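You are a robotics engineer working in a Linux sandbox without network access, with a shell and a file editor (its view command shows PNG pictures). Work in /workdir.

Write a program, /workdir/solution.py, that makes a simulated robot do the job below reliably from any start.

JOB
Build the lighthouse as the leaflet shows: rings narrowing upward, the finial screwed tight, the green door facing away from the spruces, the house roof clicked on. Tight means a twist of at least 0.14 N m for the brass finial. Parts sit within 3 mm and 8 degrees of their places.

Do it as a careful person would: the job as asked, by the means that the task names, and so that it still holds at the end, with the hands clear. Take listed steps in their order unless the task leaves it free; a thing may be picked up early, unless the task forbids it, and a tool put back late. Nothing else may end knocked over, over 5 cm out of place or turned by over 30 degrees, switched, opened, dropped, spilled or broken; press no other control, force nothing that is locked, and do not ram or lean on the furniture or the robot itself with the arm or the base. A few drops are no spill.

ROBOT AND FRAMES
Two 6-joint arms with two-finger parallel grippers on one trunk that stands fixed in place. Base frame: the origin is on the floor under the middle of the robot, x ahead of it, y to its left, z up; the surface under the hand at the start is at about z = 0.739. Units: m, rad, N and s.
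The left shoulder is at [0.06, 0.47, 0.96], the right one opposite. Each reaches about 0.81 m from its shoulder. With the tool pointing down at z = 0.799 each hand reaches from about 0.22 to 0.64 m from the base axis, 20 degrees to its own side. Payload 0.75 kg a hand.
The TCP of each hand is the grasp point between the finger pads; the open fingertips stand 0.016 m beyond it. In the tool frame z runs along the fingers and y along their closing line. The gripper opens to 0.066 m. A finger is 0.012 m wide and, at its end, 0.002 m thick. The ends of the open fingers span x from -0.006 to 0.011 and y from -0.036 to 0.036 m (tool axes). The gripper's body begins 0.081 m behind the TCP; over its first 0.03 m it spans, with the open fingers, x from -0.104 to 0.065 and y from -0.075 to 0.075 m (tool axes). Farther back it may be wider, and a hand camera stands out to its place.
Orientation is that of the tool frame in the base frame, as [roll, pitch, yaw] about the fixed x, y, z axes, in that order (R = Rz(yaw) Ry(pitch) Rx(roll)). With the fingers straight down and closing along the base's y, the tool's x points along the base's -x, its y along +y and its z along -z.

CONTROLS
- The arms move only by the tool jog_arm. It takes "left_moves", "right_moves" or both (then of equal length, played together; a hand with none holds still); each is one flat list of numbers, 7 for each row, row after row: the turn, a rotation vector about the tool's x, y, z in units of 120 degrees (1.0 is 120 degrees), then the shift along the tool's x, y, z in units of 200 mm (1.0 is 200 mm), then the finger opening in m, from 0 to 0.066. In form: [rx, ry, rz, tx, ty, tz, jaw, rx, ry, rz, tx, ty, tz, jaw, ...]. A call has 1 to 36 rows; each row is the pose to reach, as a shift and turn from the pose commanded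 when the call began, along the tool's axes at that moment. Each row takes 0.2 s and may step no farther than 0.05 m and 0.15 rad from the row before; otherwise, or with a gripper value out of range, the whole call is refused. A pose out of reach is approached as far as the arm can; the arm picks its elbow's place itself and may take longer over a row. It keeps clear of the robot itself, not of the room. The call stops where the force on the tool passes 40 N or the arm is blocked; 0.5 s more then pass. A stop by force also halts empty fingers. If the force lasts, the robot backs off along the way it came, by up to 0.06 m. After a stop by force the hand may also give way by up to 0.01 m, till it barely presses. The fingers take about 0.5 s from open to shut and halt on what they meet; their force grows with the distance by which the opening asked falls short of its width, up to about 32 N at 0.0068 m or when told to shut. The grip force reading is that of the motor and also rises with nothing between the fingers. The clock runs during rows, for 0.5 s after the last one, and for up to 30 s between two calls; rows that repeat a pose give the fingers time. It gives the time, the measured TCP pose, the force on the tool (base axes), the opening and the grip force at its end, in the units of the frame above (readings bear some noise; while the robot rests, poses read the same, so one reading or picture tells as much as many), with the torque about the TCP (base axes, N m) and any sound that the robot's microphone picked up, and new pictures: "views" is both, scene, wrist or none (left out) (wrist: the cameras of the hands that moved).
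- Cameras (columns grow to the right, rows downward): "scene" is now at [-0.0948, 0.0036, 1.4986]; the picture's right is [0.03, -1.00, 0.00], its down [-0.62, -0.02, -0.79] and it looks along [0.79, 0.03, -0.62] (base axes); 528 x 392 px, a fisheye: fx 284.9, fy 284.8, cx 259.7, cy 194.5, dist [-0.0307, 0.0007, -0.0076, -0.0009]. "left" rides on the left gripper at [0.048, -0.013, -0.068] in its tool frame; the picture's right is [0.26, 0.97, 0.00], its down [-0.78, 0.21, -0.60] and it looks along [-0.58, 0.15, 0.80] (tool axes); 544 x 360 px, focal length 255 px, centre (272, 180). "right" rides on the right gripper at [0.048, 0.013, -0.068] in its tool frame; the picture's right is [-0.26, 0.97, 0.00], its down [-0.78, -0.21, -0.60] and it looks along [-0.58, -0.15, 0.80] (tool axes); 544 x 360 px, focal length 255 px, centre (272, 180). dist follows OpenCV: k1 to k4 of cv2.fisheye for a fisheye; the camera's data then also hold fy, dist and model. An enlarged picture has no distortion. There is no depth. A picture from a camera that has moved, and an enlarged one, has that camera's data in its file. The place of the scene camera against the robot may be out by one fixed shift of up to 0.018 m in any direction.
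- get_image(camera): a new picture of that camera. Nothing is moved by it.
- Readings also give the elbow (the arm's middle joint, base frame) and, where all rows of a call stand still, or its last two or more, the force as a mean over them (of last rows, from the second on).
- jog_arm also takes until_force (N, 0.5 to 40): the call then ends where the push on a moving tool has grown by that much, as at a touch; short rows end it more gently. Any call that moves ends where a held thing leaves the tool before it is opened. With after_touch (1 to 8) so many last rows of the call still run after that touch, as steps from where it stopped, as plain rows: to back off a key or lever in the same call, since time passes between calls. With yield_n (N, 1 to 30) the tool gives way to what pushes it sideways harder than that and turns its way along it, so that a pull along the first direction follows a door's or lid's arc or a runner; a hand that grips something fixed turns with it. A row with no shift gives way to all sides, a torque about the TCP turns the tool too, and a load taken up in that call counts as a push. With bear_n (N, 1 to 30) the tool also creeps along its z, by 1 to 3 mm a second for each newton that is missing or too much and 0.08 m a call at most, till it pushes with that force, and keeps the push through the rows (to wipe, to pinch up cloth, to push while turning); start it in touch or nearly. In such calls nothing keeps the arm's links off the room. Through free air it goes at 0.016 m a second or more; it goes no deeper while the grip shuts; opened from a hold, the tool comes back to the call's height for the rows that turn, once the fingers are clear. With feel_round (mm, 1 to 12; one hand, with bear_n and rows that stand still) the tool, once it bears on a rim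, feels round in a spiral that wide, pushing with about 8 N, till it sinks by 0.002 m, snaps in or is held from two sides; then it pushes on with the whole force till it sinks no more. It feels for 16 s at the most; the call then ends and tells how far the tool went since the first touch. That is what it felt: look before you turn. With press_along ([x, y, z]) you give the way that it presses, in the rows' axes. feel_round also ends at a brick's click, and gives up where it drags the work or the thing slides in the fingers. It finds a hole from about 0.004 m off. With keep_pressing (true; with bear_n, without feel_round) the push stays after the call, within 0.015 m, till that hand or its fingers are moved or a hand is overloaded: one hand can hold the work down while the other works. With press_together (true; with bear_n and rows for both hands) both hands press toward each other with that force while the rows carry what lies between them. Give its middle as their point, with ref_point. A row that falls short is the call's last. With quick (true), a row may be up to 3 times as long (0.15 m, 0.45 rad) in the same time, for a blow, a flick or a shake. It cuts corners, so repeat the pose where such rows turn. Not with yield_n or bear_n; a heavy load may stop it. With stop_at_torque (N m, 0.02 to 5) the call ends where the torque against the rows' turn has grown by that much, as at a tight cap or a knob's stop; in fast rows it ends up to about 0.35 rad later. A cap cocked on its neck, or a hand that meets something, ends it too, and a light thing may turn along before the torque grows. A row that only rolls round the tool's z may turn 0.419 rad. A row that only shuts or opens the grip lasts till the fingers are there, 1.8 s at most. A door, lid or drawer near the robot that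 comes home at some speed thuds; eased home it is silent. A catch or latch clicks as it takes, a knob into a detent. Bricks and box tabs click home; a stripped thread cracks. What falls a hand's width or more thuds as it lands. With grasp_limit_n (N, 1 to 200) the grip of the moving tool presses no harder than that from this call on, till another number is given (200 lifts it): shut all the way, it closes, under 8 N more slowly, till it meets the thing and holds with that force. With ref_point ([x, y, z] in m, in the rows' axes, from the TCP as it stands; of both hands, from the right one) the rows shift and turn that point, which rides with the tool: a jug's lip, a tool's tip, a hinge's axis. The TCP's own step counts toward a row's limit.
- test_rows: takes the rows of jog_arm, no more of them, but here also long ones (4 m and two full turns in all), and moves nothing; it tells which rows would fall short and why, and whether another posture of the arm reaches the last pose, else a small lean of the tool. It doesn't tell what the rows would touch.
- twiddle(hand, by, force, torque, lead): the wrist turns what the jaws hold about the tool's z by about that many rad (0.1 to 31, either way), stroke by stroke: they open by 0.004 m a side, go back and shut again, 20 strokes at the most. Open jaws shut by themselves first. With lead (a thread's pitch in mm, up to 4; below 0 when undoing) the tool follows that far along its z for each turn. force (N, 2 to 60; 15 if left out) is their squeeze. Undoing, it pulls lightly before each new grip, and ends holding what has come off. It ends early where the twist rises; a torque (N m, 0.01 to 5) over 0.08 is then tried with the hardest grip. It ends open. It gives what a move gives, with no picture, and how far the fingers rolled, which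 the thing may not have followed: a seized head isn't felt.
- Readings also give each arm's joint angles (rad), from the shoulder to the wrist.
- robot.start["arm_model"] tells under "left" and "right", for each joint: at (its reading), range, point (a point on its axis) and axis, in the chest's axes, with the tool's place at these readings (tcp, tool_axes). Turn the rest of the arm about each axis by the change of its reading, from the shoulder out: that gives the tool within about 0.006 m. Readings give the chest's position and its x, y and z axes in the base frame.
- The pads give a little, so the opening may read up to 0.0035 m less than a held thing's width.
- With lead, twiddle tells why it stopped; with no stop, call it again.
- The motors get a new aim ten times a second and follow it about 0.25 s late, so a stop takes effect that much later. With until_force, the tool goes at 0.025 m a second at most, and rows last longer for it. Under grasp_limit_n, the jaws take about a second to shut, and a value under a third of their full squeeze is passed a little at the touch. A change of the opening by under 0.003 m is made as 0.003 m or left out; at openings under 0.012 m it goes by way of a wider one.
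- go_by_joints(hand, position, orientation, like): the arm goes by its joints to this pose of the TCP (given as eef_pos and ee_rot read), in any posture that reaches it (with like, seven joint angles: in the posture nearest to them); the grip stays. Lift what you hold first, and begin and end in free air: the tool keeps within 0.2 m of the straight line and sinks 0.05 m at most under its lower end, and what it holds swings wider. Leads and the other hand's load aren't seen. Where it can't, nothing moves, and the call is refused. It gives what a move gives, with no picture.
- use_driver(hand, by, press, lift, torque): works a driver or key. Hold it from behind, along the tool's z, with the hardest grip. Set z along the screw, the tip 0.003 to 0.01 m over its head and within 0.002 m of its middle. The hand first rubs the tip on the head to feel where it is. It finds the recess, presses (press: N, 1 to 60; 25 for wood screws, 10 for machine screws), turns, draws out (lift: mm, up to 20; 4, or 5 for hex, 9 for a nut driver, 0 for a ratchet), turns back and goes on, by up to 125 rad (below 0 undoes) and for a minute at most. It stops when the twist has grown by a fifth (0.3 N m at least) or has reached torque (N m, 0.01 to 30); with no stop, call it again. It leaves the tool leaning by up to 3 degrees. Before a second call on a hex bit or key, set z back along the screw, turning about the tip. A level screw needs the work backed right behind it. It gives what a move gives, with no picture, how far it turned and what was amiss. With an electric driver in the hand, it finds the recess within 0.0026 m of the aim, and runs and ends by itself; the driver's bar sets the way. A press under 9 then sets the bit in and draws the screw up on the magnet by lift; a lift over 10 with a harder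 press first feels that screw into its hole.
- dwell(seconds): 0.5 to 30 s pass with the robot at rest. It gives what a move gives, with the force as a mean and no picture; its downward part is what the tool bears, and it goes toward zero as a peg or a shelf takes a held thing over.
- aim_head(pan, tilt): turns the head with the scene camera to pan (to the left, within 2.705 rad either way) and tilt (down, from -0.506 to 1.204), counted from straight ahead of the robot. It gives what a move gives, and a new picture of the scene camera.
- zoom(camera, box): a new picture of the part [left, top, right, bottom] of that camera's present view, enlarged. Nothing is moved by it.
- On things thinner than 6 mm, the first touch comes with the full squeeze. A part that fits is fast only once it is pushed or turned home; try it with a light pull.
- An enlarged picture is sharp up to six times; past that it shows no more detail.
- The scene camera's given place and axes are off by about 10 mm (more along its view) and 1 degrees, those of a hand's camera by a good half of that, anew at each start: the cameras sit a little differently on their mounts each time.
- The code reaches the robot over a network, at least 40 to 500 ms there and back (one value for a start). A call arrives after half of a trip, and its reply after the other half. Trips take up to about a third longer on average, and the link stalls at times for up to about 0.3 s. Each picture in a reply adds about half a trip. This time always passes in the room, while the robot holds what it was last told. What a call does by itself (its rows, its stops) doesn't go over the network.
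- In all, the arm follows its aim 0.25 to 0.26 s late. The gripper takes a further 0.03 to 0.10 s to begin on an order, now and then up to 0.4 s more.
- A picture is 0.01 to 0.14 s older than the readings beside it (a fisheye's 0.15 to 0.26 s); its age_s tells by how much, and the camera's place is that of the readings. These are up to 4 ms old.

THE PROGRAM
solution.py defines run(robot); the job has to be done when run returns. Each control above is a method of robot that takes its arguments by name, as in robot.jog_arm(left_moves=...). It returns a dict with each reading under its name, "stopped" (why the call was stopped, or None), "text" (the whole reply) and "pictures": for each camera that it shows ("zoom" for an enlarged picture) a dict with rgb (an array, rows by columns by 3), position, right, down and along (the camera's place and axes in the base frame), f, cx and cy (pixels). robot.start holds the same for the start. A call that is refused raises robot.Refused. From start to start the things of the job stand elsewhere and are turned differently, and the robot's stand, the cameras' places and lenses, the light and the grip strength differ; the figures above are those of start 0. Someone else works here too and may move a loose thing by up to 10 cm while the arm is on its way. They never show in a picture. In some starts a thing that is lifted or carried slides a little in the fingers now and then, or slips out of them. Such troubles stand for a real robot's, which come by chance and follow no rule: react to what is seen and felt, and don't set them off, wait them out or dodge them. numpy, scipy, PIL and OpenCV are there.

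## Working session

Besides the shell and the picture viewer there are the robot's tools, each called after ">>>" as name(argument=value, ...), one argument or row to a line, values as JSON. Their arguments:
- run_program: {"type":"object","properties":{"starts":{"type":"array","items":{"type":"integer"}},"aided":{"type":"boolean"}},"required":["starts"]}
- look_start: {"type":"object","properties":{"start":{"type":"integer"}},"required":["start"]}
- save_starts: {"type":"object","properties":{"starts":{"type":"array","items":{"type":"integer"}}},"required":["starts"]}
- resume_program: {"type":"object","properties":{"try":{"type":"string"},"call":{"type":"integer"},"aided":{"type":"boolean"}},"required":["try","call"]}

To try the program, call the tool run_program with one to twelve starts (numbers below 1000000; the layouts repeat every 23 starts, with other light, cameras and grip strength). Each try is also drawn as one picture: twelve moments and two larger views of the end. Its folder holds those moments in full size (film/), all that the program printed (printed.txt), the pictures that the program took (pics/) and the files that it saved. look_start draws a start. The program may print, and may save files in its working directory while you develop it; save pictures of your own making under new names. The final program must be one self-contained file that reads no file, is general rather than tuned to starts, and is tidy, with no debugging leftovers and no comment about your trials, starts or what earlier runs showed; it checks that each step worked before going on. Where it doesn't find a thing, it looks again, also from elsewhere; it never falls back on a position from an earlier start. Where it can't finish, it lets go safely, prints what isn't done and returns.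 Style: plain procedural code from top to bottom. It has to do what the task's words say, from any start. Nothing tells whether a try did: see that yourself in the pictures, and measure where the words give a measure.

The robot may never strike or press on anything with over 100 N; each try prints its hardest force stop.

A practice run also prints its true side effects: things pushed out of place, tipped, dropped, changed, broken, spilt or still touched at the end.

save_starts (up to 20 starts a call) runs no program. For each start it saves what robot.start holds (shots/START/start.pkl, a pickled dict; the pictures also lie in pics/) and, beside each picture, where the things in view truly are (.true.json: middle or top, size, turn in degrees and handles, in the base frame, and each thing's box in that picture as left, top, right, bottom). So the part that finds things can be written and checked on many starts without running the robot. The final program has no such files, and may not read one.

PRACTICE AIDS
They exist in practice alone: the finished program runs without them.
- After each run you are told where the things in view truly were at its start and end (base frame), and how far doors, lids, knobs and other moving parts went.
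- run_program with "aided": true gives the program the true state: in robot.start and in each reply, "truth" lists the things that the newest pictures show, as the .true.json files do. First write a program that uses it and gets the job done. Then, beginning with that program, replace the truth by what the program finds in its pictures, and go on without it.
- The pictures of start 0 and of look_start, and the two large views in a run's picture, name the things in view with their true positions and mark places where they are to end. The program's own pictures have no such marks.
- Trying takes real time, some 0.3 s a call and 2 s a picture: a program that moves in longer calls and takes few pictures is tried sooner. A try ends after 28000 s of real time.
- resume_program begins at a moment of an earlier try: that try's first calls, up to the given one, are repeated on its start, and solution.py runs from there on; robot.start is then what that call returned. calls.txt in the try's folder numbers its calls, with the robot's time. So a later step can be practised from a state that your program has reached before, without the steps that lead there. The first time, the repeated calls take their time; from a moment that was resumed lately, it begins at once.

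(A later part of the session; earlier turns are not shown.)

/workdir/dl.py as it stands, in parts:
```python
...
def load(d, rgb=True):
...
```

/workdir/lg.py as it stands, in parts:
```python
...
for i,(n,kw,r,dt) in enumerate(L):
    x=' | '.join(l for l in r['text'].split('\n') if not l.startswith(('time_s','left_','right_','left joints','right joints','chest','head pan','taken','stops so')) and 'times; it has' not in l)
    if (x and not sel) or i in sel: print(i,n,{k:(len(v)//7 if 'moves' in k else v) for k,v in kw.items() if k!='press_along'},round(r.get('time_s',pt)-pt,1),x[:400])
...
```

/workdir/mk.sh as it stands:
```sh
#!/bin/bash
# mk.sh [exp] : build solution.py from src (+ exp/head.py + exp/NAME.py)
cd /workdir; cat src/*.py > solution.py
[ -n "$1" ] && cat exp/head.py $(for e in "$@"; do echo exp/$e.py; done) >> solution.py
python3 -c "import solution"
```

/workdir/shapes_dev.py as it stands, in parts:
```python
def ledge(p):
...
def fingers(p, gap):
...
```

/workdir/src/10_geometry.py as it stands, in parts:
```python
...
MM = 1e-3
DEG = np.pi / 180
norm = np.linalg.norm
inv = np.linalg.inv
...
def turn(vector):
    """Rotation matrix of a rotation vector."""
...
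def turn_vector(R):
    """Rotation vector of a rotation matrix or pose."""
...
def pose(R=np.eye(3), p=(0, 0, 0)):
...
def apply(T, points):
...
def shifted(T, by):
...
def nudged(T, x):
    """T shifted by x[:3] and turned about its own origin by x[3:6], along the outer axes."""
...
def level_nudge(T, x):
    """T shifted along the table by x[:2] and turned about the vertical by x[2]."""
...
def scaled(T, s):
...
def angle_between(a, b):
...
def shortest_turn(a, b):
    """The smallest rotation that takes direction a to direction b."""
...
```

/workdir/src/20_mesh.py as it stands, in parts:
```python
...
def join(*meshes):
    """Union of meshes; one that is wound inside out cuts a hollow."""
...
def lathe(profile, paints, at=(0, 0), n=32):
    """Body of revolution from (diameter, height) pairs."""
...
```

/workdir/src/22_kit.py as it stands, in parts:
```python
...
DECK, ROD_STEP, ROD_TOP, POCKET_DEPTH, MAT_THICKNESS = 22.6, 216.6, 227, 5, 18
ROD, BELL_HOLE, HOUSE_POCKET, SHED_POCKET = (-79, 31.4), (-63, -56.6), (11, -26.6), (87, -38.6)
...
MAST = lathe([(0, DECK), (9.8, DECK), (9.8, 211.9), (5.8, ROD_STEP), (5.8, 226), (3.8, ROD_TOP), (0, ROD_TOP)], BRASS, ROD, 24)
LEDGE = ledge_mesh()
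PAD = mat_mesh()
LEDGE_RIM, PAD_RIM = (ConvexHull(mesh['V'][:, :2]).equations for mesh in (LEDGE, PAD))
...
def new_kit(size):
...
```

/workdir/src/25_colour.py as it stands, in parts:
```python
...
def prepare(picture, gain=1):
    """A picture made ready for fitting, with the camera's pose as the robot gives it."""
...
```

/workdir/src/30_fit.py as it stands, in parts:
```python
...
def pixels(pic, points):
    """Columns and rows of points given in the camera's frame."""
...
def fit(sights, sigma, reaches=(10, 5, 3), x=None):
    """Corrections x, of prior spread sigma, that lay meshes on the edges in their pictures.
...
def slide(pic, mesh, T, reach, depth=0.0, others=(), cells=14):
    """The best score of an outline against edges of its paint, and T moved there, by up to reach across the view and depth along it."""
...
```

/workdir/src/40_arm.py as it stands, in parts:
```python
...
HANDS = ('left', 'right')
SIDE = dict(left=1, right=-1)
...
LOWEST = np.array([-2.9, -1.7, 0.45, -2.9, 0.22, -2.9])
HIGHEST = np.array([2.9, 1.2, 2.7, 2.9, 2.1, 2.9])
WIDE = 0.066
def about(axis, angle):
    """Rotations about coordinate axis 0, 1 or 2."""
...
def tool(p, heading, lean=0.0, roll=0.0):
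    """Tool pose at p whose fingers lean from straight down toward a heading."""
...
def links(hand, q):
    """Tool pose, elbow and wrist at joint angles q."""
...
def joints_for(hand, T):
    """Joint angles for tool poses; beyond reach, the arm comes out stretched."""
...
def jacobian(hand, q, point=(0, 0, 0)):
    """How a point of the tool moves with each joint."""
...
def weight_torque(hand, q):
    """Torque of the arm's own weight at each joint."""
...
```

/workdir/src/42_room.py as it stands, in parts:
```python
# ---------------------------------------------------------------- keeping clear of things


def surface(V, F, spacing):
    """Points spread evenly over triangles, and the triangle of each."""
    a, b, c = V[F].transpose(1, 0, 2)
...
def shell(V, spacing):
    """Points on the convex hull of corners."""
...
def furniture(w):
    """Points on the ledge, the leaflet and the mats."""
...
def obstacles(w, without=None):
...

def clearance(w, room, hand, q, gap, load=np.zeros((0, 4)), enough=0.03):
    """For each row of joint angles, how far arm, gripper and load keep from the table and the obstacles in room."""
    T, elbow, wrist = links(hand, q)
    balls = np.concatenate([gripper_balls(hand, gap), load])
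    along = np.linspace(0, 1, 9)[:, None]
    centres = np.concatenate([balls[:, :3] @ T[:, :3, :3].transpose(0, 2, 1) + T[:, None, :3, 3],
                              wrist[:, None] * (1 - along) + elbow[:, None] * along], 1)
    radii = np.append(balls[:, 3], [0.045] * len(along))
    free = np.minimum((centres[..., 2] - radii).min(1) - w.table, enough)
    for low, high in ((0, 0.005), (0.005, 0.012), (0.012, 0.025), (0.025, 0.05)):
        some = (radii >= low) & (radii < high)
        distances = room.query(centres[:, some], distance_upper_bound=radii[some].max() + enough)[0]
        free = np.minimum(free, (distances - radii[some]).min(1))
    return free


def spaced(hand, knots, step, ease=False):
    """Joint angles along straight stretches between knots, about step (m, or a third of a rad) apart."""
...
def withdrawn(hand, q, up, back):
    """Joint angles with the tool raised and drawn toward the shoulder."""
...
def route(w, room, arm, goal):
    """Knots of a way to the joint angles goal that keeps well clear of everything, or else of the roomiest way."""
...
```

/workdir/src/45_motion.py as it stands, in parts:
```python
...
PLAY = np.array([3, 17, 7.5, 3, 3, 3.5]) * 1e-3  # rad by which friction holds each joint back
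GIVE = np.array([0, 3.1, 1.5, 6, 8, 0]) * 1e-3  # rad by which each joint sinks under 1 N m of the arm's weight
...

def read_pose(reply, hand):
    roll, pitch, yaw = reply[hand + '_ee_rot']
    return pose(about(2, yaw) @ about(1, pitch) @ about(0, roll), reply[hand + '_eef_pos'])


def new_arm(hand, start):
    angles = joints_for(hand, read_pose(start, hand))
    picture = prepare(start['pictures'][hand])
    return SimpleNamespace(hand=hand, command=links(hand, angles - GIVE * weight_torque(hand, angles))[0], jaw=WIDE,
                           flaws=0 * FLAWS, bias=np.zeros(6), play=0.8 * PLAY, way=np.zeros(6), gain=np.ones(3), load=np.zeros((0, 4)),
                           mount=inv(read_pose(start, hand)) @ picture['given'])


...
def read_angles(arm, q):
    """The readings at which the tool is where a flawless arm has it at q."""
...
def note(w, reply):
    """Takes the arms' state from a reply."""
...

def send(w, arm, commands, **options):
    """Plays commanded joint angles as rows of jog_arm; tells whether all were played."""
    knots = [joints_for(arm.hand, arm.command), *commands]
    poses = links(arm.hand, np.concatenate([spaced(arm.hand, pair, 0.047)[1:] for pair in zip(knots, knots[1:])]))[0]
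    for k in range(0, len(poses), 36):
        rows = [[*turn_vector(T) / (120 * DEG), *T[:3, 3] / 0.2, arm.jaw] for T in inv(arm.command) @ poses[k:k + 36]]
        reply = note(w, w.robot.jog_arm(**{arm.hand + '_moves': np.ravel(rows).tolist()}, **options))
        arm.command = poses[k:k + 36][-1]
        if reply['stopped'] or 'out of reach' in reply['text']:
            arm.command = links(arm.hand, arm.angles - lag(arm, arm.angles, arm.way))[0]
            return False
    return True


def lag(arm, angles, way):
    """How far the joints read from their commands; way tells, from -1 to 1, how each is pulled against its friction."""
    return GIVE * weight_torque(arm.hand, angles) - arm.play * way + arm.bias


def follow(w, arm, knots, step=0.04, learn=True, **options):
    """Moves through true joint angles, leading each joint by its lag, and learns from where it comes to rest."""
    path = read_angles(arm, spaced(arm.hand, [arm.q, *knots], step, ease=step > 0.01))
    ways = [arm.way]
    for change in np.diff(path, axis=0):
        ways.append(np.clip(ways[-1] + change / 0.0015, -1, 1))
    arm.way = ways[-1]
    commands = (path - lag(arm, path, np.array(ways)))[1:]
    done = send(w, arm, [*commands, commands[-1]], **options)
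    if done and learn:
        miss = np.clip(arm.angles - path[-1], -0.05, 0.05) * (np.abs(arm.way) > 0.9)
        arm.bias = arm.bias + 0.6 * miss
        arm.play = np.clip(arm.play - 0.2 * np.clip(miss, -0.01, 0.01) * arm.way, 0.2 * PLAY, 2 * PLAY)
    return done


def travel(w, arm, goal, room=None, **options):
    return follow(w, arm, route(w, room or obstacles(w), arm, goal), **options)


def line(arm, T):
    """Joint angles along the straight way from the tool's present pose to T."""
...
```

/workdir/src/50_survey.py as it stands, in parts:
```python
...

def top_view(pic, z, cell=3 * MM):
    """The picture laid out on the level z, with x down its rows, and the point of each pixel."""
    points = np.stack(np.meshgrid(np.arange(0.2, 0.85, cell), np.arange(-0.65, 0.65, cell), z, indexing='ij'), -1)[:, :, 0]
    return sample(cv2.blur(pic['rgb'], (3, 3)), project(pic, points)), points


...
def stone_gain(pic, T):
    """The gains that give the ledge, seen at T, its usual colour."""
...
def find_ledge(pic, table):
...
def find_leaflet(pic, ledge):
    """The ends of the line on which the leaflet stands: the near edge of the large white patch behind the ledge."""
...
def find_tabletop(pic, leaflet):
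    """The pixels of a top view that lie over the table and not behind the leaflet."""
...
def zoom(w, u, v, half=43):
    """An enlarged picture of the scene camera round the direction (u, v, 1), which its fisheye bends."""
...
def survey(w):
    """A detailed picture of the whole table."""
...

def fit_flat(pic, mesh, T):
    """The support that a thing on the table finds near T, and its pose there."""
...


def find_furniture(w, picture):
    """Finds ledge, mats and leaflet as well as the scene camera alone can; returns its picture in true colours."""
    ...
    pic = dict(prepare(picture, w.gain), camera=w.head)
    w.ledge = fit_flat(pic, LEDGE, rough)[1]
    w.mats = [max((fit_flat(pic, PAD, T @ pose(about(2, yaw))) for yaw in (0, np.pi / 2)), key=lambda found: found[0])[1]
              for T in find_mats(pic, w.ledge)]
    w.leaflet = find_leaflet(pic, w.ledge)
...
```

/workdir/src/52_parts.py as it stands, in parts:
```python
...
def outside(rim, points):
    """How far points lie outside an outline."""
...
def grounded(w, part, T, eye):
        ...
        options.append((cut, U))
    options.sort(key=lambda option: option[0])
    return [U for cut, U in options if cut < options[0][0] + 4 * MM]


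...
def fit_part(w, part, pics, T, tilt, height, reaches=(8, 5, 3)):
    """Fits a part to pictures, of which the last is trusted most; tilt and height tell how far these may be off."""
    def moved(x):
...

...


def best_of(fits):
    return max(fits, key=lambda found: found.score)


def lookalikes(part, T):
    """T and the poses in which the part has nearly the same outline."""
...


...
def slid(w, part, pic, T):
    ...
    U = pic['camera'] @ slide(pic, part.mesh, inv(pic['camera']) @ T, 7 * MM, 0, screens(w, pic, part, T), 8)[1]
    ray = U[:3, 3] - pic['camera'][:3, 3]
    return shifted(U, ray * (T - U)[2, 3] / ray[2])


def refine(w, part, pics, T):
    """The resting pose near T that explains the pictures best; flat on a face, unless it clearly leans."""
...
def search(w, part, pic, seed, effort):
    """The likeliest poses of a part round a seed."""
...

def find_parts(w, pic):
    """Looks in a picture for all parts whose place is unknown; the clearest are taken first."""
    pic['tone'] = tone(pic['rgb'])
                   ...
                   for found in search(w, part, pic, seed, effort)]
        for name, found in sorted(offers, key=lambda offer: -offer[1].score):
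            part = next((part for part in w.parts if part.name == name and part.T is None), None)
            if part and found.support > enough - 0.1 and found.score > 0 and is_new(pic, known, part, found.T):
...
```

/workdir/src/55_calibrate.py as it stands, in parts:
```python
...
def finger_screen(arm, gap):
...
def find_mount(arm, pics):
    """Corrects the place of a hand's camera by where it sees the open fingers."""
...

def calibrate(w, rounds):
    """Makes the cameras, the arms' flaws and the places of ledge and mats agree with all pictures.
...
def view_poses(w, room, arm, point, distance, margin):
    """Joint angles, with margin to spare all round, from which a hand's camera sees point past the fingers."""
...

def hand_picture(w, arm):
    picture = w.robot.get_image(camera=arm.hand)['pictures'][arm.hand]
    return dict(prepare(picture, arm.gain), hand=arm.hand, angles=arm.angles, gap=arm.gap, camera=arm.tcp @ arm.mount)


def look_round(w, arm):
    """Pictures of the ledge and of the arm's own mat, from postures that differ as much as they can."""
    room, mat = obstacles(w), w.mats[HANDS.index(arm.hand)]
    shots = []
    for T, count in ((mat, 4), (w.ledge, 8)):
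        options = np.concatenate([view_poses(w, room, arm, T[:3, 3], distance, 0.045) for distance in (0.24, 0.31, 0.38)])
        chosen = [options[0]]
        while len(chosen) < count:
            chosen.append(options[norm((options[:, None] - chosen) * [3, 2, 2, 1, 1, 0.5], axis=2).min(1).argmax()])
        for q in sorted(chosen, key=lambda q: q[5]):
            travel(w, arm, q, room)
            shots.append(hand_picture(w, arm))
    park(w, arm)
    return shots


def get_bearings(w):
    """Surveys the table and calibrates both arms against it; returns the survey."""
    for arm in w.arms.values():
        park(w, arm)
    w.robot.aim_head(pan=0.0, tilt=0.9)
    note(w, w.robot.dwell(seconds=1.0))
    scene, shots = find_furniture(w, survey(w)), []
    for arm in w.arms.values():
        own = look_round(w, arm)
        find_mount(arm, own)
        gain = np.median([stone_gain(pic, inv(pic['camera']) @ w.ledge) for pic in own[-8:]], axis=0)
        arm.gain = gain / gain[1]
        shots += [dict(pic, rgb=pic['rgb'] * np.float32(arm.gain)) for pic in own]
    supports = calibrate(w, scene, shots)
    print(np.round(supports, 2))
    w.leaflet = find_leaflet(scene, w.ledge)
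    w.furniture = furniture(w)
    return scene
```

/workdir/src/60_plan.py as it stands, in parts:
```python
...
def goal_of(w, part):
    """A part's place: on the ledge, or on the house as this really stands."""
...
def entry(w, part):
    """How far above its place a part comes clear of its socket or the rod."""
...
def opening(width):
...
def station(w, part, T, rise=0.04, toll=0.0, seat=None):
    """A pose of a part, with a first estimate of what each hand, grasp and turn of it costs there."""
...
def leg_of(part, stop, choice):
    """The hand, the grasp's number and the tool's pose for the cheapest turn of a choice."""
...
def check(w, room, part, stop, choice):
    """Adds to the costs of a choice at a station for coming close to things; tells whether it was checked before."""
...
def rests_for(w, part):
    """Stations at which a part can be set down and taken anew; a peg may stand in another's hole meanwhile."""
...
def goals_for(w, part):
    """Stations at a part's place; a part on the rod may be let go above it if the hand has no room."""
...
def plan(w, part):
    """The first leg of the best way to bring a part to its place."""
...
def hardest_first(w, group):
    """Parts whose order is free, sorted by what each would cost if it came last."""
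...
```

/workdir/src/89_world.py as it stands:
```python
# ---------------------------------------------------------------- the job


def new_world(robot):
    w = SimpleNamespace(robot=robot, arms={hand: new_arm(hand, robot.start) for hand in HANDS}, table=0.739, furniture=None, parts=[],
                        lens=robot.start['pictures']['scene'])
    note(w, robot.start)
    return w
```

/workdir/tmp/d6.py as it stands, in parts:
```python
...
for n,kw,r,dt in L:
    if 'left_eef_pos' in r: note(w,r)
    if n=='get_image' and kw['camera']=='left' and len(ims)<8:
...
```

```bash
cd /workdir && python3 - <<'E'
s=open('src/45_motion.py').read()
s=s.replace('''def read_pose(''','''class Mishap(Exception):
    """A step has not gone as planned."""


def read_pose(''')
s=s.replace("gain=np.ones(3), load=np.zeros((0, 4)),\n                           mount=","gain=np.ones(3),\n                           load=NO_LOAD, held=None, mount=")
i=s.index("def send(")
s=s[:i]+'''def send(w, arm, commands, **options):
    """Plays commanded joint angles as rows of jog_arm."""
    knots = [joints_for(arm.hand, arm.command), *np.clip(commands, LOWEST - 0.12, HIGHEST + [0.1, 0.015, 0.1, 0.1, 0.08, 0.1])]
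    poses = links(arm.hand, np.concatenate([spaced(arm.hand, pair, 0.047)[1:] for pair in zip(knots, knots[1:])]))[0]
    for k in range(0, len(poses), 36):
        rows = [[*turn_vector(T) / (120 * DEG), *T[:3, 3] / 0.2, arm.jaw] for T in inv(arm.command) @ poses[k:k + 36]]
        reply = note(w, w.robot.jog_arm(**{arm.hand + '_moves': np.ravel(rows).tolist()}, **options))
        arm.command = poses[k:k + 36][-1]
        if reply['stopped'] or 'out of reach' in reply['text']:
            arm.command, arm.aim, arm.bias = read_pose(reply, arm.hand), arm.q, np.zeros(6)
            raise Mishap(reply['stopped'] or 'a pose was out of reach')


def lag(arm, angles, way):
    """How far the joints read from their commands; way tells, from -1 to 1, how each is pulled against its friction."""
    return GIVE * weight_torque(arm.hand, angles) - arm.play * way + arm.bias


def drive(w, arm, knots, step, **options):
    """Moves through true joint angles, leading each joint by its lag; returns the readings to be expected."""
    path = read_angles(arm, spaced(arm.hand, knots, step, ease=step > 0.01))
    ways = [arm.way]
    for change in np.diff(path, axis=0):
        ways.append(np.clip(ways[-1] + change / 0.0015, -1, 1))
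    arm.way, arm.aim = ways[-1], knots[-1]
    commands = (path - lag(arm, path, np.array(ways)))[1:]
    send(w, arm, [*commands, commands[-1]], **options)
    return path[-1]


def follow(w, arm, knots, step=0.04):
    """Moves through free air and learns from where the joints come to rest."""
    expected = drive(w, arm, [arm.q, *knots], step)
    miss = np.clip(arm.angles - expected, -0.05, 0.05) * (np.abs(arm.way) > 0.9)
    arm.bias = arm.bias + 0.6 * miss
    arm.play = np.clip(arm.play - 0.2 * np.clip(miss, -0.01, 0.01) * arm.way, 0.2 * PLAY, 2 * PLAY)


def line(hand, q, T):
    """Joint angles along the straight way of the tool from q to T."""
    start = links(hand, q)[0]
    x = np.append((T - start)[:3, 3], turn_vector(T @ inv(start)))
    return joints_for(hand, np.array([nudged(start, x * t) for t in np.linspace(0, 1, 9)[1:]]))


def move(w, arm, T, step=0.004):
    follow(w, arm, line(arm.hand, arm.q, T), step)


def onward(w, arm, shifts, step=0.002):
    """Moves on from the last aim by one shift after another, wherever the tool is held back."""
    knots = [arm.aim]
    for shift in shifts:
        knots += list(line(arm.hand, knots[-1], shifted(links(arm.hand, knots[-1])[0], shift)))
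    drive(w, arm, knots, step)


def travel(w, arm, goal, room=None):
    follow(w, arm, route(w, room or obstacles(w), arm, goal), 0.04 if arm.held is None else 0.03)


def grip(w, arm, jaw, force=200):
    arm.jaw = jaw
    send(w, arm, [joints_for(arm.hand, arm.command)] * 2, grasp_limit_n=force)


def park(w, arm):
    """Takes an arm out of the way, where it is also told its pose afresh."""
    goal = joints_for(arm.hand, tool([0.25, 0.68 * SIDE[arm.hand], 1.0], 40 * DEG * SIDE[arm.hand]))
    if np.abs(goal - arm.q).max() > 0.2:
        follow(w, arm, [goal] if w.furniture is None else route(w, obstacles(w), arm, goal))
        arm.command, arm.bias = links(arm.hand, goal)[0], np.zeros(6)
        note(w, w.robot.go_by_joints(hand=arm.hand, position=arm.command[:3, 3].tolist(), like=list(w.reply[arm.hand + '_joint angles']),
                                     orientation=Rotation.from_matrix(arm.command[:3, :3]).as_euler('xyz').tolist()))


'''
open('src/45_motion.py','w').write(s)
s=open('src/42_room.py').read()
s=s.replace("keeping clear of things\n\n","keeping clear of things\n\nNO_LOAD = np.zeros((0, 4))\n\n").replace("load=np.zeros((0, 4)),","load=NO_LOAD,")
s=s.replace("""    free = np.minimum((centres[..., 2] - radii).min(1) - w.table, enough)
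""","""    trunk = np.maximum(centres[..., 0] - 0.17, centres[..., 2] - 0.82)
    free = np.minimum((np.minimum(centres[..., 2] - w.table, trunk) - radii).min(1), enough)
""")
open('src/42_room.py','w').write(s)

s=open('src/50_survey.py').read()
i=s.index("def fit_flat"); j=s.index("def find_furniture")
s=s[:i]+'''def scene_picture(w, point=None, half=25):
    """What the head sees round a point, or of the whole table."""
    picture = survey(w) if point is None else zoom(w, *pixels(dict(f=1, centre=0), apply(inv(w.head), point)), half)
    return dict(prepare(picture, w.gain), camera=w.head)


def fit_flat(pic, mesh, T, growth=1e-5, others=()):
    """The support that a thing on the table finds near T, and its pose there."""
    sight = dict(pic=pic, mesh=mesh, others=others, place=lambda x: inv(pic['camera']) @ scaled(level_nudge(T, x), 1 + x[3]))
    x = fit([sight], [0.01, 0.01, 0.05, growth], (16, 10, 6, 4))[0]
    return SimpleNamespace(score=sight['support'], T=pic['camera'] @ sight['place'](x))


def best_of(fits):
    return max(fits, key=lambda found: found.score)


def watch_ledge(w):
    """Brings the place of the ledge, and of the parts on it, up to date; tells how far it has moved."""
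    C = inv(w.head)
    riders = [part for part in w.parts if part.T is not None and outside(LEDGE_RIM, apply(inv(w.ledge) @ part.T, [part.middle])) < 0]
    found = fit_flat(scene_picture(w, w.ledge[:3, 3], 55), LEDGE, w.ledge, others=[(part.mesh, C @ part.T) for part in riders])
    if found.score < 0.55:
        pic = scene_picture(w)
        guesses = w.ledge, find_ledge(pic, w.table), on_ray(w.head @ slide(pic, LEDGE, C @ w.ledge, 0.11, cells=36)[1], w.head, w.table)
        found = best_of(fit_flat(pic, LEDGE, scaled(T, w.ledge[2, 2] / T[2, 2])) for T in guesses)
    change = found.T @ inv(w.ledge)
    moved = norm(apply(found.T - w.ledge, LEDGE['V']), axis=1).max()
    for part in riders:
        part.T, part.seen = change @ part.T, []
    w.ledge = found.T
    w.furniture = furniture(w)
    return moved


'''+s[j:]
s=s.replace("w.ledge = fit_flat(pic, LEDGE, rough)[1]","w.ledge = fit_flat(pic, LEDGE, rough, 0.04).T")
s=s.replace("""[max((fit_flat(pic, PAD, T @ pose(about(2, yaw))) for yaw in (0, np.pi / 2)), key=lambda found: found[0])[1]
              for T in""","""[best_of(fit_flat(pic, PAD, T @ pose(about(2, yaw)), 0.004) for yaw in (0, np.pi / 2)).T for T in""")
s=s.replace('''def top_view(''','''def on_ray(T, camera, z):
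    """T moved along its line of sight to the level z."""
    ray = (T - camera)[:3, 3]
    return shifted(T, ray * (z - T[2, 3]) / ray[2])


def top_view(''')
open('src/50_survey.py','w').write(s)

s=open('src/52_parts.py').read()
i=s.index("def best_of"); j=s.index("def lookalikes"); s=s[:i]+s[j:]
s=s.replace("""    ray = U[:3, 3] - pic['camera'][:3, 3]
    return shifted(U, ray * (T - U)[2, 3] / ray[2])
""","""    return on_ray(U, pic['camera'], T[2, 3])
""")
s=s.replace("""    options.sort(key=""","""    goal = goal_of(w, part)
    U = shifted(T, ray * ((goal[:2, 3] - eye[:2]) @ ray[:2] / (ray[:2] @ ray[:2]) - 1))
    if norm(apply(U, part.middle)[:2] - goal[:2, 3]) < 0.6 * part.radius and -0.02 < (U - goal)[2, 3] < entry(w, part) + 0.02:
        options += [(0, shifted(U, ray * (height - (U - goal)[2, 3]) / ray[2])) for height in {0, part.socket, max((U - goal)[2, 3], 0)}]
    options.sort(key=""")
s=s.replace("def find_parts(w, pic):","def find_parts(w, pic, wanted=None):").replace("""    \"\"\"Looks in a picture for all parts whose place is unknown;""","""    \"\"\"Looks in a picture for the parts whose place is unknown, for a wanted one also round its goal;""")
s=s.replace("""        for name, found in sorted(offers""","""        if wanted and wanted.T is None:
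            offers += [(wanted.name, found) for height in (0, wanted.socket)
                       for found in search(w, wanted, pic, apply(goal_of(w, wanted), wanted.middle + height * Z), effort)]
        for name, found in sorted(offers""")
s=s.replace("part = next((part for part in w.parts if part.name","part = next((part for part in [wanted, *w.parts] if part and part.name")
open('src/52_parts.py','w').write(s)

s=open('src/55_calibrate.py').read()
i=s.index("def hand_picture")
s=s[:i]+'''def hand_picture(w, arm):
    picture = w.robot.get_image(camera=arm.hand)['pictures'][arm.hand]
    return dict(prepare(picture, arm.gain), hand=arm.hand, angles=arm.angles, gap=arm.gap, camera=arm.tcp @ arm.mount,
                screens=[finger_screen(arm, arm.gap)])


def look_round(w, arm):
    """Pictures of the ledge and of the arm's own mat, from postures that differ as much as they can, well away from the rod."""
    berth = lathe([(0, 0), (100, 0), (100, ROD_TOP), (0, ROD_TOP)], BRASS, ROD)
    room = cKDTree(np.concatenate([w.furniture, apply(w.ledge, shell(berth['V'], 5 * MM))]))
    shots = []
    for T, count in ((w.ledge, 8), (w.mats[HANDS.index(arm.hand)], 4)):
        options = np.concatenate([view_poses(w, room, arm, T[:3, 3], distance, 0.045) for distance in (0.24, 0.31, 0.38)])
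        chosen = [options[0]]
        while len(chosen) < count:
            chosen.append(options[norm((options[:, None] - chosen) * [3, 2, 2, 1, 1, 0.5], axis=2).min(1).argmax()])
        for q in sorted(chosen, key=lambda q: q[5], reverse=bool(shots)):
            travel(w, arm, q, room)
            shots.append(hand_picture(w, arm))
    park(w, arm)
    return shots


def get_bearings(w):
    """Surveys the table and calibrates both arms against it."""
    for arm in w.arms.values():
        park(w, arm)
    w.robot.aim_head(pan=0.0, tilt=0.9)
    note(w, w.robot.dwell(seconds=1.0))
    scene, rounds = find_furniture(w, survey(w)), []
    for arm in w.arms.values():
        shots = look_round(w, arm)
        while watch_ledge(w) > 3 * MM:
            scene = find_furniture(w, survey(w))
            shots = look_round(w, arm)
        find_mount(arm, shots)
        gain = np.median([stone_gain(pic, inv(pic['camera']) @ w.ledge) for pic in shots[:8]], axis=0)
        arm.gain = gain / gain[1]
        rounds.append((w.ledge, [scene, *(dict(pic, rgb=pic['rgb'] * np.float32(arm.gain)) for pic in shots)]))
    w.supports = calibrate(w, rounds)
    scene = scene_picture(w)
    w.leaflet = find_leaflet(scene, w.ledge)
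    w.tabletop = find_tabletop(scene, w.leaflet)
    w.furniture = furniture(w)
    w.parts = new_kit(w.size)
    find_parts(w, scene)


'''
open('src/55_calibrate.py','w').write(s)
E
cat > src/70_handle.py <<'E'
# ---------------------------------------------------------------- taking parts and putting them down


def locate(w, part):
    """Looks for a part that is not where it was, from the head and then from the hands."""
    watch_ledge(w)
    pic = scene_picture(w)
    for other in w.parts:
        if other.T is not None:
            found = fit_part(w, other, [pic], other.T, 0.02, MM, (5, 3))
            if found.support < 0.55 and found.sights[0]['line']['share'] > 0.6:
                other.T, other.done = None, False
    find_parts(w, pic, part)
    for arm in w.arms.values():
        for x, y in ((0.62, 0.08), (0.68, 0.25), (0.65, 0.45), (0.4, 0.45), (0.4, 0.15)):
            room = obstacles(w)
            options = view_poses(w, room, arm, np.array([x, y * SIDE[arm.hand], w.table]), 0.27, 0.03)
            if part.T is None and len(options):
                travel(w, arm, options[(links(arm.hand, options)[0] @ arm.mount)[:, 2, 2].argmin()], room)
                find_parts(w, hand_picture(w, arm), part)
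        park(w, arm)
    if part.T is None:
        raise Mishap('it is nowhere to be seen')


def inspect(w, arm, part):
    """Corrects the pose of a part by a picture from the hand."""
    pic = hand_picture(w, arm)
    found = refine(w, part, [*part.seen, pic], part.T)
    part.T = found.T if found.support > 0.5 else None
    if part.T is None:
        raise Mishap('it is not where it was')


def take(w, part):
    """Picks a part up in the way that suits its next station; returns the arm and that station."""
    for looks in range(3):
        chain = plan(w, part)[1]
        if not chain:
            raise Mishap('no grasp leads to its place')
        choice, start, stop = chain[0]
        hand, k, T = leg_of(part, start, choice)
        arm, before = w.arms[hand], joints_for(hand, shifted(T, -0.05 * T[:3, 2]))
        looked = looks == 2 or looks and np.abs(before - arm.q).max() < 0.3
        park(w, w.arms[HANDS[hand == 'left']])
        arm.jaw = opening(part.widths[k]) if looked else WIDE
        travel(w, arm, before)
        if looked:
            break
        inspect(w, arm, part)
    for back, step in ((0.025, 0.008), (0.012, 0.005), (0.005, 0.003), (0, 0.003)):
        move(w, arm, shifted(T, -back * T[:3, 2]), step)
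    part.T, part.seen = None, []
    grip(w, arm, 0.0)
    if abs(arm.gap + 1.5 * MM - part.widths[k]) > 5 * MM:
        let_go(w, arm, part.widths[k])
        raise Mishap('the grasp missed')
    hold(arm, part, inv(part.grasps[k]))
    onward(w, arm, [0.015 * Z], 0.003)
    move(w, arm, shifted(T, start.rise * Z), 0.008)
    return arm, stop


def hold(arm, part, H):
    arm.held, arm.load = H, np.pad(apply(H, part.shell[::8]), ((0, 0), (0, 1)))


def let_go(w, arm, width):
    """Opens the fingers and draws them back."""
    arm.held, arm.load = None, NO_LOAD
    grip(w, arm, opening(width))
    move(w, arm, shifted(arm.tcp, -0.05 * arm.tcp[:3, 2]), 0.006)


def look_in_hand(w, arm, part, pic):
    """Corrects how the hand holds a part, which may have slid or swung between the fingers."""
    def tried(H):
        sight = dict(pic=pic, mesh=part.mesh, others=others, place=lambda x: C @ pose(turn(x[3:]), x[:3]) @ H)
        x = fit([sight], [3 * MM, MM, 3 * MM, 0.03, 0.1, 0.03], (20, 12, 8, 5, 3))[0]
        return SimpleNamespace(score=sight['support'], H=arm.mount @ sight['place'](x), sights=[sight])

    C, others = inv(arm.mount), screens(w, pic, part, arm.tcp @ arm.held)
    found = tried(arm.held)
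    if found.score < 0.7:
        swung = best_of(tried(arm.mount @ slide(pic, part.mesh, C @ pose(about(1, swing)) @ arm.held, 8 * MM, 8 * MM, others, 8)[1])
                        for swing in np.linspace(-0.75, 0.75, 7))
        found = swung if swung.score > found.score + 0.08 else found
    if found.score > 0.3:
        R = shortest_turn(arm.held[:3, 2], found.H[:3, 2]) @ arm.held[:3, :3] if part.round else found.H[:3, :3]
        hold(arm, part, pose(R, found.H[:3, 3]))
    return found


def look_at_seat(w, arm, part, pic, seat):
    """The small shift and turn by which the place of seat seems to differ, to this hand in this posture, from where it is known to be."""
    def seeming(x):
        return nudged(pose(p=arm.tcp[:3, 3]), x) @ pose(p=-arm.tcp[:3, 3])

    C = inv(pic['camera'])
    marks = [(MAST, w.ledge)] * seat.on_rod + [(base.mesh, base.T) for base in [seat.base] if base and base.done]
    things = [(part.mesh, arm.tcp @ arm.held), *((other.mesh, other.T) for other in w.parts if other.done)]
    sights = [dict(pic=pic, mesh=mesh, others=[*pic['screens'], *((other, C @ U) for other, U in things if other is not mesh)],
                   place=lambda x, T=T, k=k: C @ seeming(x) @ level_nudge(T, x[3 + 3 * k:] * (k > 0)))
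              for k, (mesh, T) in enumerate([*marks, (LEDGE, w.ledge)])]
    x = fit(sights, [1.5 * MM] * 3 + [0.008] * 3 + [0.7 * MM, 0.7 * MM, 0.005] * len(marks), (14, 8, 5, 3))[0]
    return SimpleNamespace(change=seeming(x), support=np.concatenate([[1] * 10, *(s['hit'] for s in sights)]).mean(), sights=sights)


def find_stop(w, arm, part, stop):
    """The station, as planned if it can be, and the turn there that suit the way in which the part is really held."""
    def stations():
        if stop:
            yield station(w, held, stop.T, stop.rise, seat=stop.seat)
            yield from goals_for(w, held)
        yield from sorted(rests_for(w, held), key=lambda rest: rest.costs[choice].min() + 9 * bool(rest.seat))

    held = SimpleNamespace(**{**vars(part), 'grasps': inv(arm.held)[None], 'widths': [arm.gap]})
    room, choice = obstacles(w), HANDS.index(arm.hand)
    for option in stations():
        check(w, room, held, option, choice)
        if np.isfinite(option.costs[choice].min()):
            return option, part.turns[option.costs[choice].argmin()]
    raise Mishap('it cannot be put down as it is held')


def give_of(arm):
    """How far (m) the tool gives way to each newton from below."""
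    return jacobian(arm.hand, arm.q)[:, 2] ** 2 @ GIVE


def lower(w, arm, floor, limit, stride=2.5):
    """Lowers the tool, by about stride newtons at a time, until it is at the level floor or the force reads limit."""
    for _ in range(20):
        if arm.tcp[2, 3] < floor or arm.force[2] > limit or 'snap' in w.reply['text']:
            break
        onward(w, arm, [-np.clip(stride * give_of(arm), 1.5 * MM, 2 * stride * MM) * Z])
    return arm.tcp[2, 3] < floor


def approach(w, arm, T, heights):
    """Comes down to just above T with all joints running one way; returns the force that friction alone shows."""
    for height in heights:
        move(w, arm, shifted(T, height * MM * Z), 0.003)
    return arm.force[2]


def enter(w, arm, T, tries):
    """Seeks the socket whose rim the held part would touch with the tool at T.

    Each try comes down a little farther in or out and, if it meets the rim, sweeps from side to side.
    Returns the force that friction alone shows, or None.
    """
    outward, sideways = about(2, arm.q[0]).T[:2] * MM
    for k, offset in enumerate(tries):
        friction = approach(w, arm, shifted(T, offset * outward), (6, 2.5) if k else (12, 6, 2.5))
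        if lower(w, arm, T[2, 3] - 3 * MM, friction + 2):
            return friction
        onward(w, arm, np.outer([2.5, -5, 2.5], sideways), MM)
        if lower(w, arm, T[2, 3] - 3 * MM, friction + 3):
            return friction
        move(w, arm, shifted(T, 0.012 * Z))


def put(w, arm, part, stop):
    """Brings the held part to a station, or to any rest, and sets it down or into its socket."""
    stop, spin = find_stop(w, arm, part, stop)
    travel(w, arm, withdrawn(arm.hand, joints_for(arm.hand, shifted(stop.T @ spin @ inv(arm.held), stop.rise * Z)), 0.04, 0.03))
    for tries in ((0, 0.8, -0.8), (0, 1.5, -1.5, 0.5), (-0.5, 2.3, -2.3, 1, -1, 3.2, -3.2), (0, 1, -1)):
        pic = hand_picture(w, arm)
        look_in_hand(w, arm, part, pic)
        if stop.seat and look_at_seat(w, arm, part, pic, stop.seat).support < 0.35:
            raise Mishap('the ledge is not where it was')
        stop, spin = find_stop(w, arm, part, stop)
        travel(w, arm, joints_for(arm.hand, shifted(stop.T @ spin @ inv(arm.held), stop.rise * Z)))
        if (insert if stop.seat else set_down)(w, arm, part, stop, spin):
            break
        onward(w, arm, [(stop.T[2, 3] + stop.rise - (arm.tcp @ arm.held)[2, 3]) * Z], 0.004)
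    else:
        raise Mishap('it does not go in')
    let_go(w, arm, arm.gap)
    part.T = (goal_of(w, stop.seat) if stop.seat else stop.T) @ spin
    return stop


def set_down(w, arm, part, stop, spin):
    T = stop.T @ spin @ inv(arm.held)
    lower(w, arm, T[2, 3] - MM, approach(w, arm, T, (12, 4)) + 1.5)
    return True


def insert(w, arm, part, stop, spin):
    """Puts the held part into its socket or on the rod; tells whether it is in."""
    pic = hand_picture(w, arm)
    look_in_hand(w, arm, part, pic)
    goal = look_at_seat(w, arm, part, pic, stop.seat).change @ goal_of(w, stop.seat) @ spin
    home, rim = (goal @ pose(p=height * Z) @ inv(arm.held) for height in (0, part.socket))
    if part.name == 'finial':
        return screw_on(w, arm, part, goal)
    friction = enter(w, arm, rim, w.tries)
    if friction is None:
        return False
    if part.on_rod:
        if not lower(w, arm, rim[2, 3] - 8 * MM, friction + 5):
            return False
        grip(w, arm, 0.0, 8)
        way = goal[:3, 2] * ((home + stop.T - goal_of(w, part) - links(arm.hand, arm.aim)[0])[2, 3] + 2 * MM)
        onward(w, arm, [way], 0.006)
        return True
    lower(w, arm, home[2, 3] - 4 * MM, friction + (27 if part.name == 'roof' else 7), 5)
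    clicked = 'snap' in w.reply['text']
    onward(w, arm, [max(arm.force[2] - friction - 2, 0) * give_of(arm) * Z])
    look_in_hand(w, arm, part, hand_picture(w, arm))
    return clicked or sits(part, arm.tcp @ arm.held, goal, 3 * MM)


def sits(part, T, goal, within):
    """Whether a part at T is at goal."""
    off = inv(goal) @ T
    askew = angle_between(off[:3, 2], Z) if part.round else min(norm(turn_vector(off @ spin)) for spin in part.turns)
    return norm(apply(off, part.middle) - part.middle) < within and askew < 6 * DEG


def confirm(w, arm, part):
    """Checks with two cameras that a part sits in its place."""
    close = hand_picture(w, arm)
    park(w, arm)
    watch_ledge(w)
    pics = [scene_picture(w, apply(part.T, part.middle)), close]
    found = best_of(fit_part(w, part, pics, T, 0.05, 3 * MM) for T in (lookalikes(part, part.T) if not part.round else [part.T]))
    part.done = found.support > 0.45 and sits(part, found.T, goal_of(w, part), 2.5 * MM)
    part.T = found.T if part.done else None
    return found


E
python3 - <<'E'
s=open('/workdir/src/70_handle.py').read()
s=s.replace("(insert if stop.seat else set_down)(w, arm, part, stop, spin):","insert(w, arm, part, stop, spin, tries) if stop.seat else set_down(w, arm, stop.T @ spin @ inv(arm.held)):")
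s=s.replace("""def set_down(w, arm, part, stop, spin):
    T = stop.T @ spin @ inv(arm.held)
""","def set_down(w, arm, T):\n").replace("def insert(w, arm, part, stop, spin):","def insert(w, arm, part, stop, spin, tries):").replace("w.tries","tries")
open('/workdir/src/70_handle.py','w').write(s)
E
cat >> src/89_world.py <<'E'
def recover(w, part):
    """Sets down what a hand still holds and takes both arms out of the way."""
    for arm in w.arms.values():
        for attempt in range(4):
            try:
                if arm.held is not None and arm.gap > 3 * MM and attempt < 2:
                    put(w, arm, part, None)
                elif arm.held is not None:
                    let_go(w, arm, arm.gap)
                park(w, arm)
                break
            except (Mishap, w.robot.Refused) as trouble:
                print(f'{arm.hand} arm: {trouble}')
    watch_ledge(w)


def mount(w, part):
    """Works at a part until it sits in its place."""
    for _ in range(8):
        try:
            if part.T is None:
                locate(w, part)
                part.done = sits(part, part.T, goal_of(w, part), 2.5 * MM)
            if not part.done:
                arm, stop = take(w, part)
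                if put(w, arm, part, stop).seat is part:
                    confirm(w, arm, part)
        except (Mishap, w.robot.Refused) as trouble:
            print(f'{part.name}: {trouble}')
            recover(w, part)
        if part.done:
            break


def build(w):
    for part in w.parts:
        if not part.done:
            mount(w, part)


def run(robot):
    w = new_world(robot)
    get_bearings(w)
    w.parts[:6] = hardest_first(w, w.parts[:6])
    build(w)
E
cat > exp/head.py <<'E'


import pickle, time, os, sys, traceback, builtins
cv2.setNumThreads(1)
np.set_printoptions(linewidth=200, suppress=True, precision=1)
LOG = []; TR = open('trace.txt', 'a', buffering=1) if os.getcwd() != '/workdir' else None; T0 = time.time(); SHORT = []
def tr(*a): builtins.print(len(LOG) - 1, *a, file=TR)
def print(*a): tr('PRINT', *a); SHORT.append(f'{len(LOG) - 1} ' + ' '.join(map(str, a))[:70])
def extra(r):
    return ' | '.join(l for l in r['text'].split('\n') if not l.startswith(('time_s', 'left_', 'right_', 'left joints', 'right joints', 'chest', 'head pan', 'taken', 'stops so')) and 'times; it has' not in l)
class Logged:
    def __init__(s, robot):
        s.r = robot; s.start = robot.start; s.Refused = robot.Refused; LOG.append(('start', {}, s.slim(robot.start), 0))
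    def slim(s, r):
        r = dict(r); r['pictures'] = {c: {k: v for k, v in p.items() if k != 'rgb'} for c, p in r.get('pictures', {}).items()}; return r
    def __getattr__(s, name):
        def f(**kw):
            t = time.time()
            try: r = getattr(s.r, name)(**kw)
            except s.Refused as e: LOG.append((name, kw, dict(text='REFUSED ' + str(e), pictures={}), 0)); tr('REFUSED', name, e); raise
            LOG.append((name, kw, s.slim(r), time.time() - t))
            if extra(r): tr('   ~', name, extra(r)[:300])
            return r
        return f
def light(pic): return {k: (np.uint8(np.clip(v, 0, 255)) if k == 'rgb' else v) for k, v in pic.items() if isinstance(k, str) and k != 'tone'}
def save(w, name):
    seen = [p.seen for p in w.parts]
    for p in w.parts: p.seen = [1] * len(p.seen); p.found = None
    big = [{k: vars(p).pop(k) for k in ('mesh', 'blurred', 'shell', 'grasps', 'widths', 'costs')} for p in w.parts]
    pickle.dump({k: v for k, v in vars(w).items() if k not in ('robot', 'reply', 'furniture', 'lens')}, open(name, 'wb'))
    for p, s, b in zip(w.parts, seen, big): p.seen = s; vars(p).update(b)
    if not os.path.exists('scene.pkl') and any(seen): pickle.dump((w.lens, light(next(s for s in seen[::-1] if s)[0])), open('scene.pkl', 'wb'))
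def restore(robot, folder, call):
    w = SimpleNamespace(**pickle.load(open(f'{folder}/w{call}.pkl', 'rb')), robot=robot); w.furniture = furniture(w)
    w.lens, scene = pickle.load(open(f'{folder}/scene.pkl', 'rb')); scene['rgb'] = np.float32(scene['rgb']); fresh = new_kit(w.size)
    for p in w.parts:
        q = next(q for q in fresh if q.name == p.name and norm(q.seat[:2] - p.seat[:2]) < .005)
        vars(p).update({k: v for k, v in vars(q).items() if k not in ('T', 'seen', 'base', 'done')}); p.seen = [scene] * len(p.seen[:1])
    if robot: note(w, robot.start if 'left_eef_pos' in robot.start else robot.dwell(seconds=0.5))
    return w
IMS = []
def shot(sights, text):
    for pic in {id(s['pic']): s['pic'] for s in sights}.values():
        S = [s for s in sights if s['pic'] is pic]; uv = np.concatenate([s['line']['uv'] for s in S]); size = 240
        if len(uv): c = (uv.min(0) + uv.max(0)) / 2; half = (uv.max(0) - uv.min(0)).max() / 2 + 20
        else: c = np.array(pic['rgb'].shape[1::-1]) / 2; half = c[0]
        k = size / 2 / half; A = np.array([[k, 0, size / 2 - k * c[0]], [0, k, size / 2 - k * c[1]]])
        im = cv2.warpAffine(pic['rgb'], A, (size, size), flags=cv2.INTER_LINEAR).clip(0, 255).astype(np.uint8)
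        for s in S:
            for p, hh in zip(s['line']['uv'], s['hit']):
                q = A @ [*p, 1]; cv2.circle(im, (int(q[0] * 16), int(q[1] * 16)), 9, (0, 255, 255) if hh > 0.5 else (255, 0, 255), -1, cv2.LINE_AA, 4)
        cv2.putText(im, f'{len(LOG) - 1} {text}', (3, 14), 0, 0.42, (255, 255, 0), 1, cv2.LINE_AA); IMS.append((len(LOG) - 1, text, cv2.imencode('.jpg', im)[1]))
def diff(T, U, at=0 * Z): return f'{(apply(T, at) - apply(U, at)) / MM} {turn_vector(T @ inv(U)) / DEG}'
def wrap(name, before=None, after=None):
    f = globals()[name]
    def g(*a, **k):
        b = before(*a, **k) if before else None; r = f(*a, **k)
        if after: after(r, b, *a, **k)
        return r
    globals()[name] = g
def _mount(w, part): tr('=====', part.name, f'{time.time() - T0:.0f}s'); save(w, f'w{len(LOG) - 1}.pkl'); return len(LOG)
wrap('mount', _mount, lambda r, b, w, part: None if part.done else print('NOT DONE', part.name))
def _plan(r, b, w, part):
    d = ''
    for choice, a, b in r[1]:
        h, k, A = leg_of(part, a, choice); B = leg_of(part, b, choice)[2]; d += f' g{k // 528}.{k % 6}{h[0]}{np.arccos(-A[2, 2]) / DEG * np.sign(A[2, 0]):.0f}>{np.arccos(-B[2, 2]) / DEG * np.sign(B[2, 0]):.0f}' + ('R' if b.seat is None else f'G{(b.T - goal_of(w, part))[2, 3] / MM:.0f}' if b.seat is part else 'H')
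    tr('plan', part.name, f'{r[0]:.1f}', d)
wrap('plan', None, _plan)
def _refine(r, b, w, part, pics, T):
    if 'hand' in pics[-1]: tr('inspect', diff(r.T, T, part.middle), f'{r.support:.2f} tilt {np.arccos(min(r.T[2, 2], 1)) / DEG:.0f}'); shot(r.sights[-1:], f'insp {r.support:.2f}')
wrap('refine', None, _refine)
wrap('find_parts', lambda w, *a: [p for p in w.parts if p.T is None], lambda r, b, w, *a: [(tr('found', p.name, None if p.T is None else f'{p.T[:3, 3] / MM} tilt {np.arccos(min(p.T[2, 2], 1)) / DEG:.0f} {p.found.support:.2f}'), p.T is None or shot(p.found.sights, 'found ' + p.name)) for p in b])
wrap('grip', None, lambda r, b, w, arm, jaw, *a: tr('grip', jaw, a, f'gap {arm.gap / MM:.1f}', 'off', (inv(links(arm.hand, arm.aim)[0]) @ arm.tcp)[:3, 3] / MM, 'F', arm.force))
wrap('look_in_hand', lambda w, arm, *a: arm.held, lambda r, b, w, arm, part, pic: (tr('inhand', diff(arm.held, b, part.middle), f'{r.score:.2f}'), shot(r.sights, f'hand {r.score:.2f}')))
wrap('look_at_seat', None, lambda r, b, w, arm, *a: (tr('seat', diff(r.change, np.eye(4), arm.tcp[:3, 3]), [(len(s['hit']), round(float(s['support']), 2)) for s in r.sights]), shot(r.sights, f'seat {r.support:.2f}')))
REF = [np.eye(4)]
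def _enter(w, arm, T, *a): REF[0] = T; tr('enter q', np.round(arm.q, 2).tolist(), f'give {give_of(arm) / MM:.2f}')
wrap('enter', _enter); wrap('set_down', _enter)
wrap('approach', None, lambda r, b, w, arm, T, h: tr('  appr', (arm.tcp - REF[0])[:3, 3] / MM, 'aim', (T - REF[0])[:2, 3] / MM, 'rot', turn_vector(arm.tcp @ inv(T)) / DEG, 'F', arm.force))
wrap('onward', None, lambda r, b, w, arm, s, *a: tr('  on', np.round(np.sum(s, 0)[2] / MM, 1), (arm.tcp - REF[0])[:3, 3] / MM, 'lag', round((arm.tcp - links(arm.hand, arm.aim)[0])[2, 3] / MM, 1), 'F', arm.force))
wrap('sits', None, lambda r, b, part, T, goal, *a: tr('sits', r, diff(T, goal, part.middle)))
wrap('watch_ledge', None, lambda r, b, w: r > .7 * MM and (print if r > 3 * MM else tr)(f'ledge moved {r / MM:.1f}'))
wrap('confirm', None, lambda r, b, w, arm, part: (tr('confirm', part.done, [round(float(s['support']), 2) for s in r.sights]), shot(r.sights, f'conf {part.done}'), part.done or print('unconfirmed', part.name)))
wrap('calibrate', None, lambda r, b, w, *a: tr('calibrated', np.round(r, 2).tolist(), w.size, w.table, *[a.flaws * 1e3 for a in w.arms.values()]))
def guarded(body):
    def run(robot):
        try: body(Logged(robot))
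        except Exception: tr(traceback.format_exc()); SHORT.append(traceback.format_exc()[-500:])
        pickle.dump(LOG, open('log.pkl', 'wb')); pickle.dump(IMS, open('ims.pkl', 'wb')); TR.flush()
        builtins.print(f'{len(LOG)} calls {time.time() - T0:.0f}s;', '; '.join(SHORT)[-900:])
    return run
run = guarded(run)
E
cat > exp/nofin.py <<'E'
def screw_on(w, arm, part, goal):
    w.goal = goal; save(w, f'w{len(LOG) - 1}.pkl'); raise SystemError('finial')
E
cat > ims.py <<'E'
import sys,pickle,cv2,numpy as np,glob
# ims.py RUN from to [filter] : overlays of fits between calls
I=pickle.load(open(glob.glob(f'/workdir/runs/*{sys.argv[1]}/ims.pkl')[-1],'rb')); a,b=int(sys.argv[2]),int(sys.argv[3])
ims=[cv2.imdecode(j,1)[...,::-1] for n,t,j in I if a<=n<=b and (len(sys.argv)<5 or any(f in t for f in sys.argv[4:]))][:48]; cols=min(8,len(ims))
ims+=[ims[0]*0]*(-len(ims)%cols); cv2.imwrite('/workdir/tmp/a.png',np.vstack([np.hstack(ims[i:i+cols]) for i in range(0,len(ims),cols)]))
E
./mk.sh nofin
```

```text
(no output)
```

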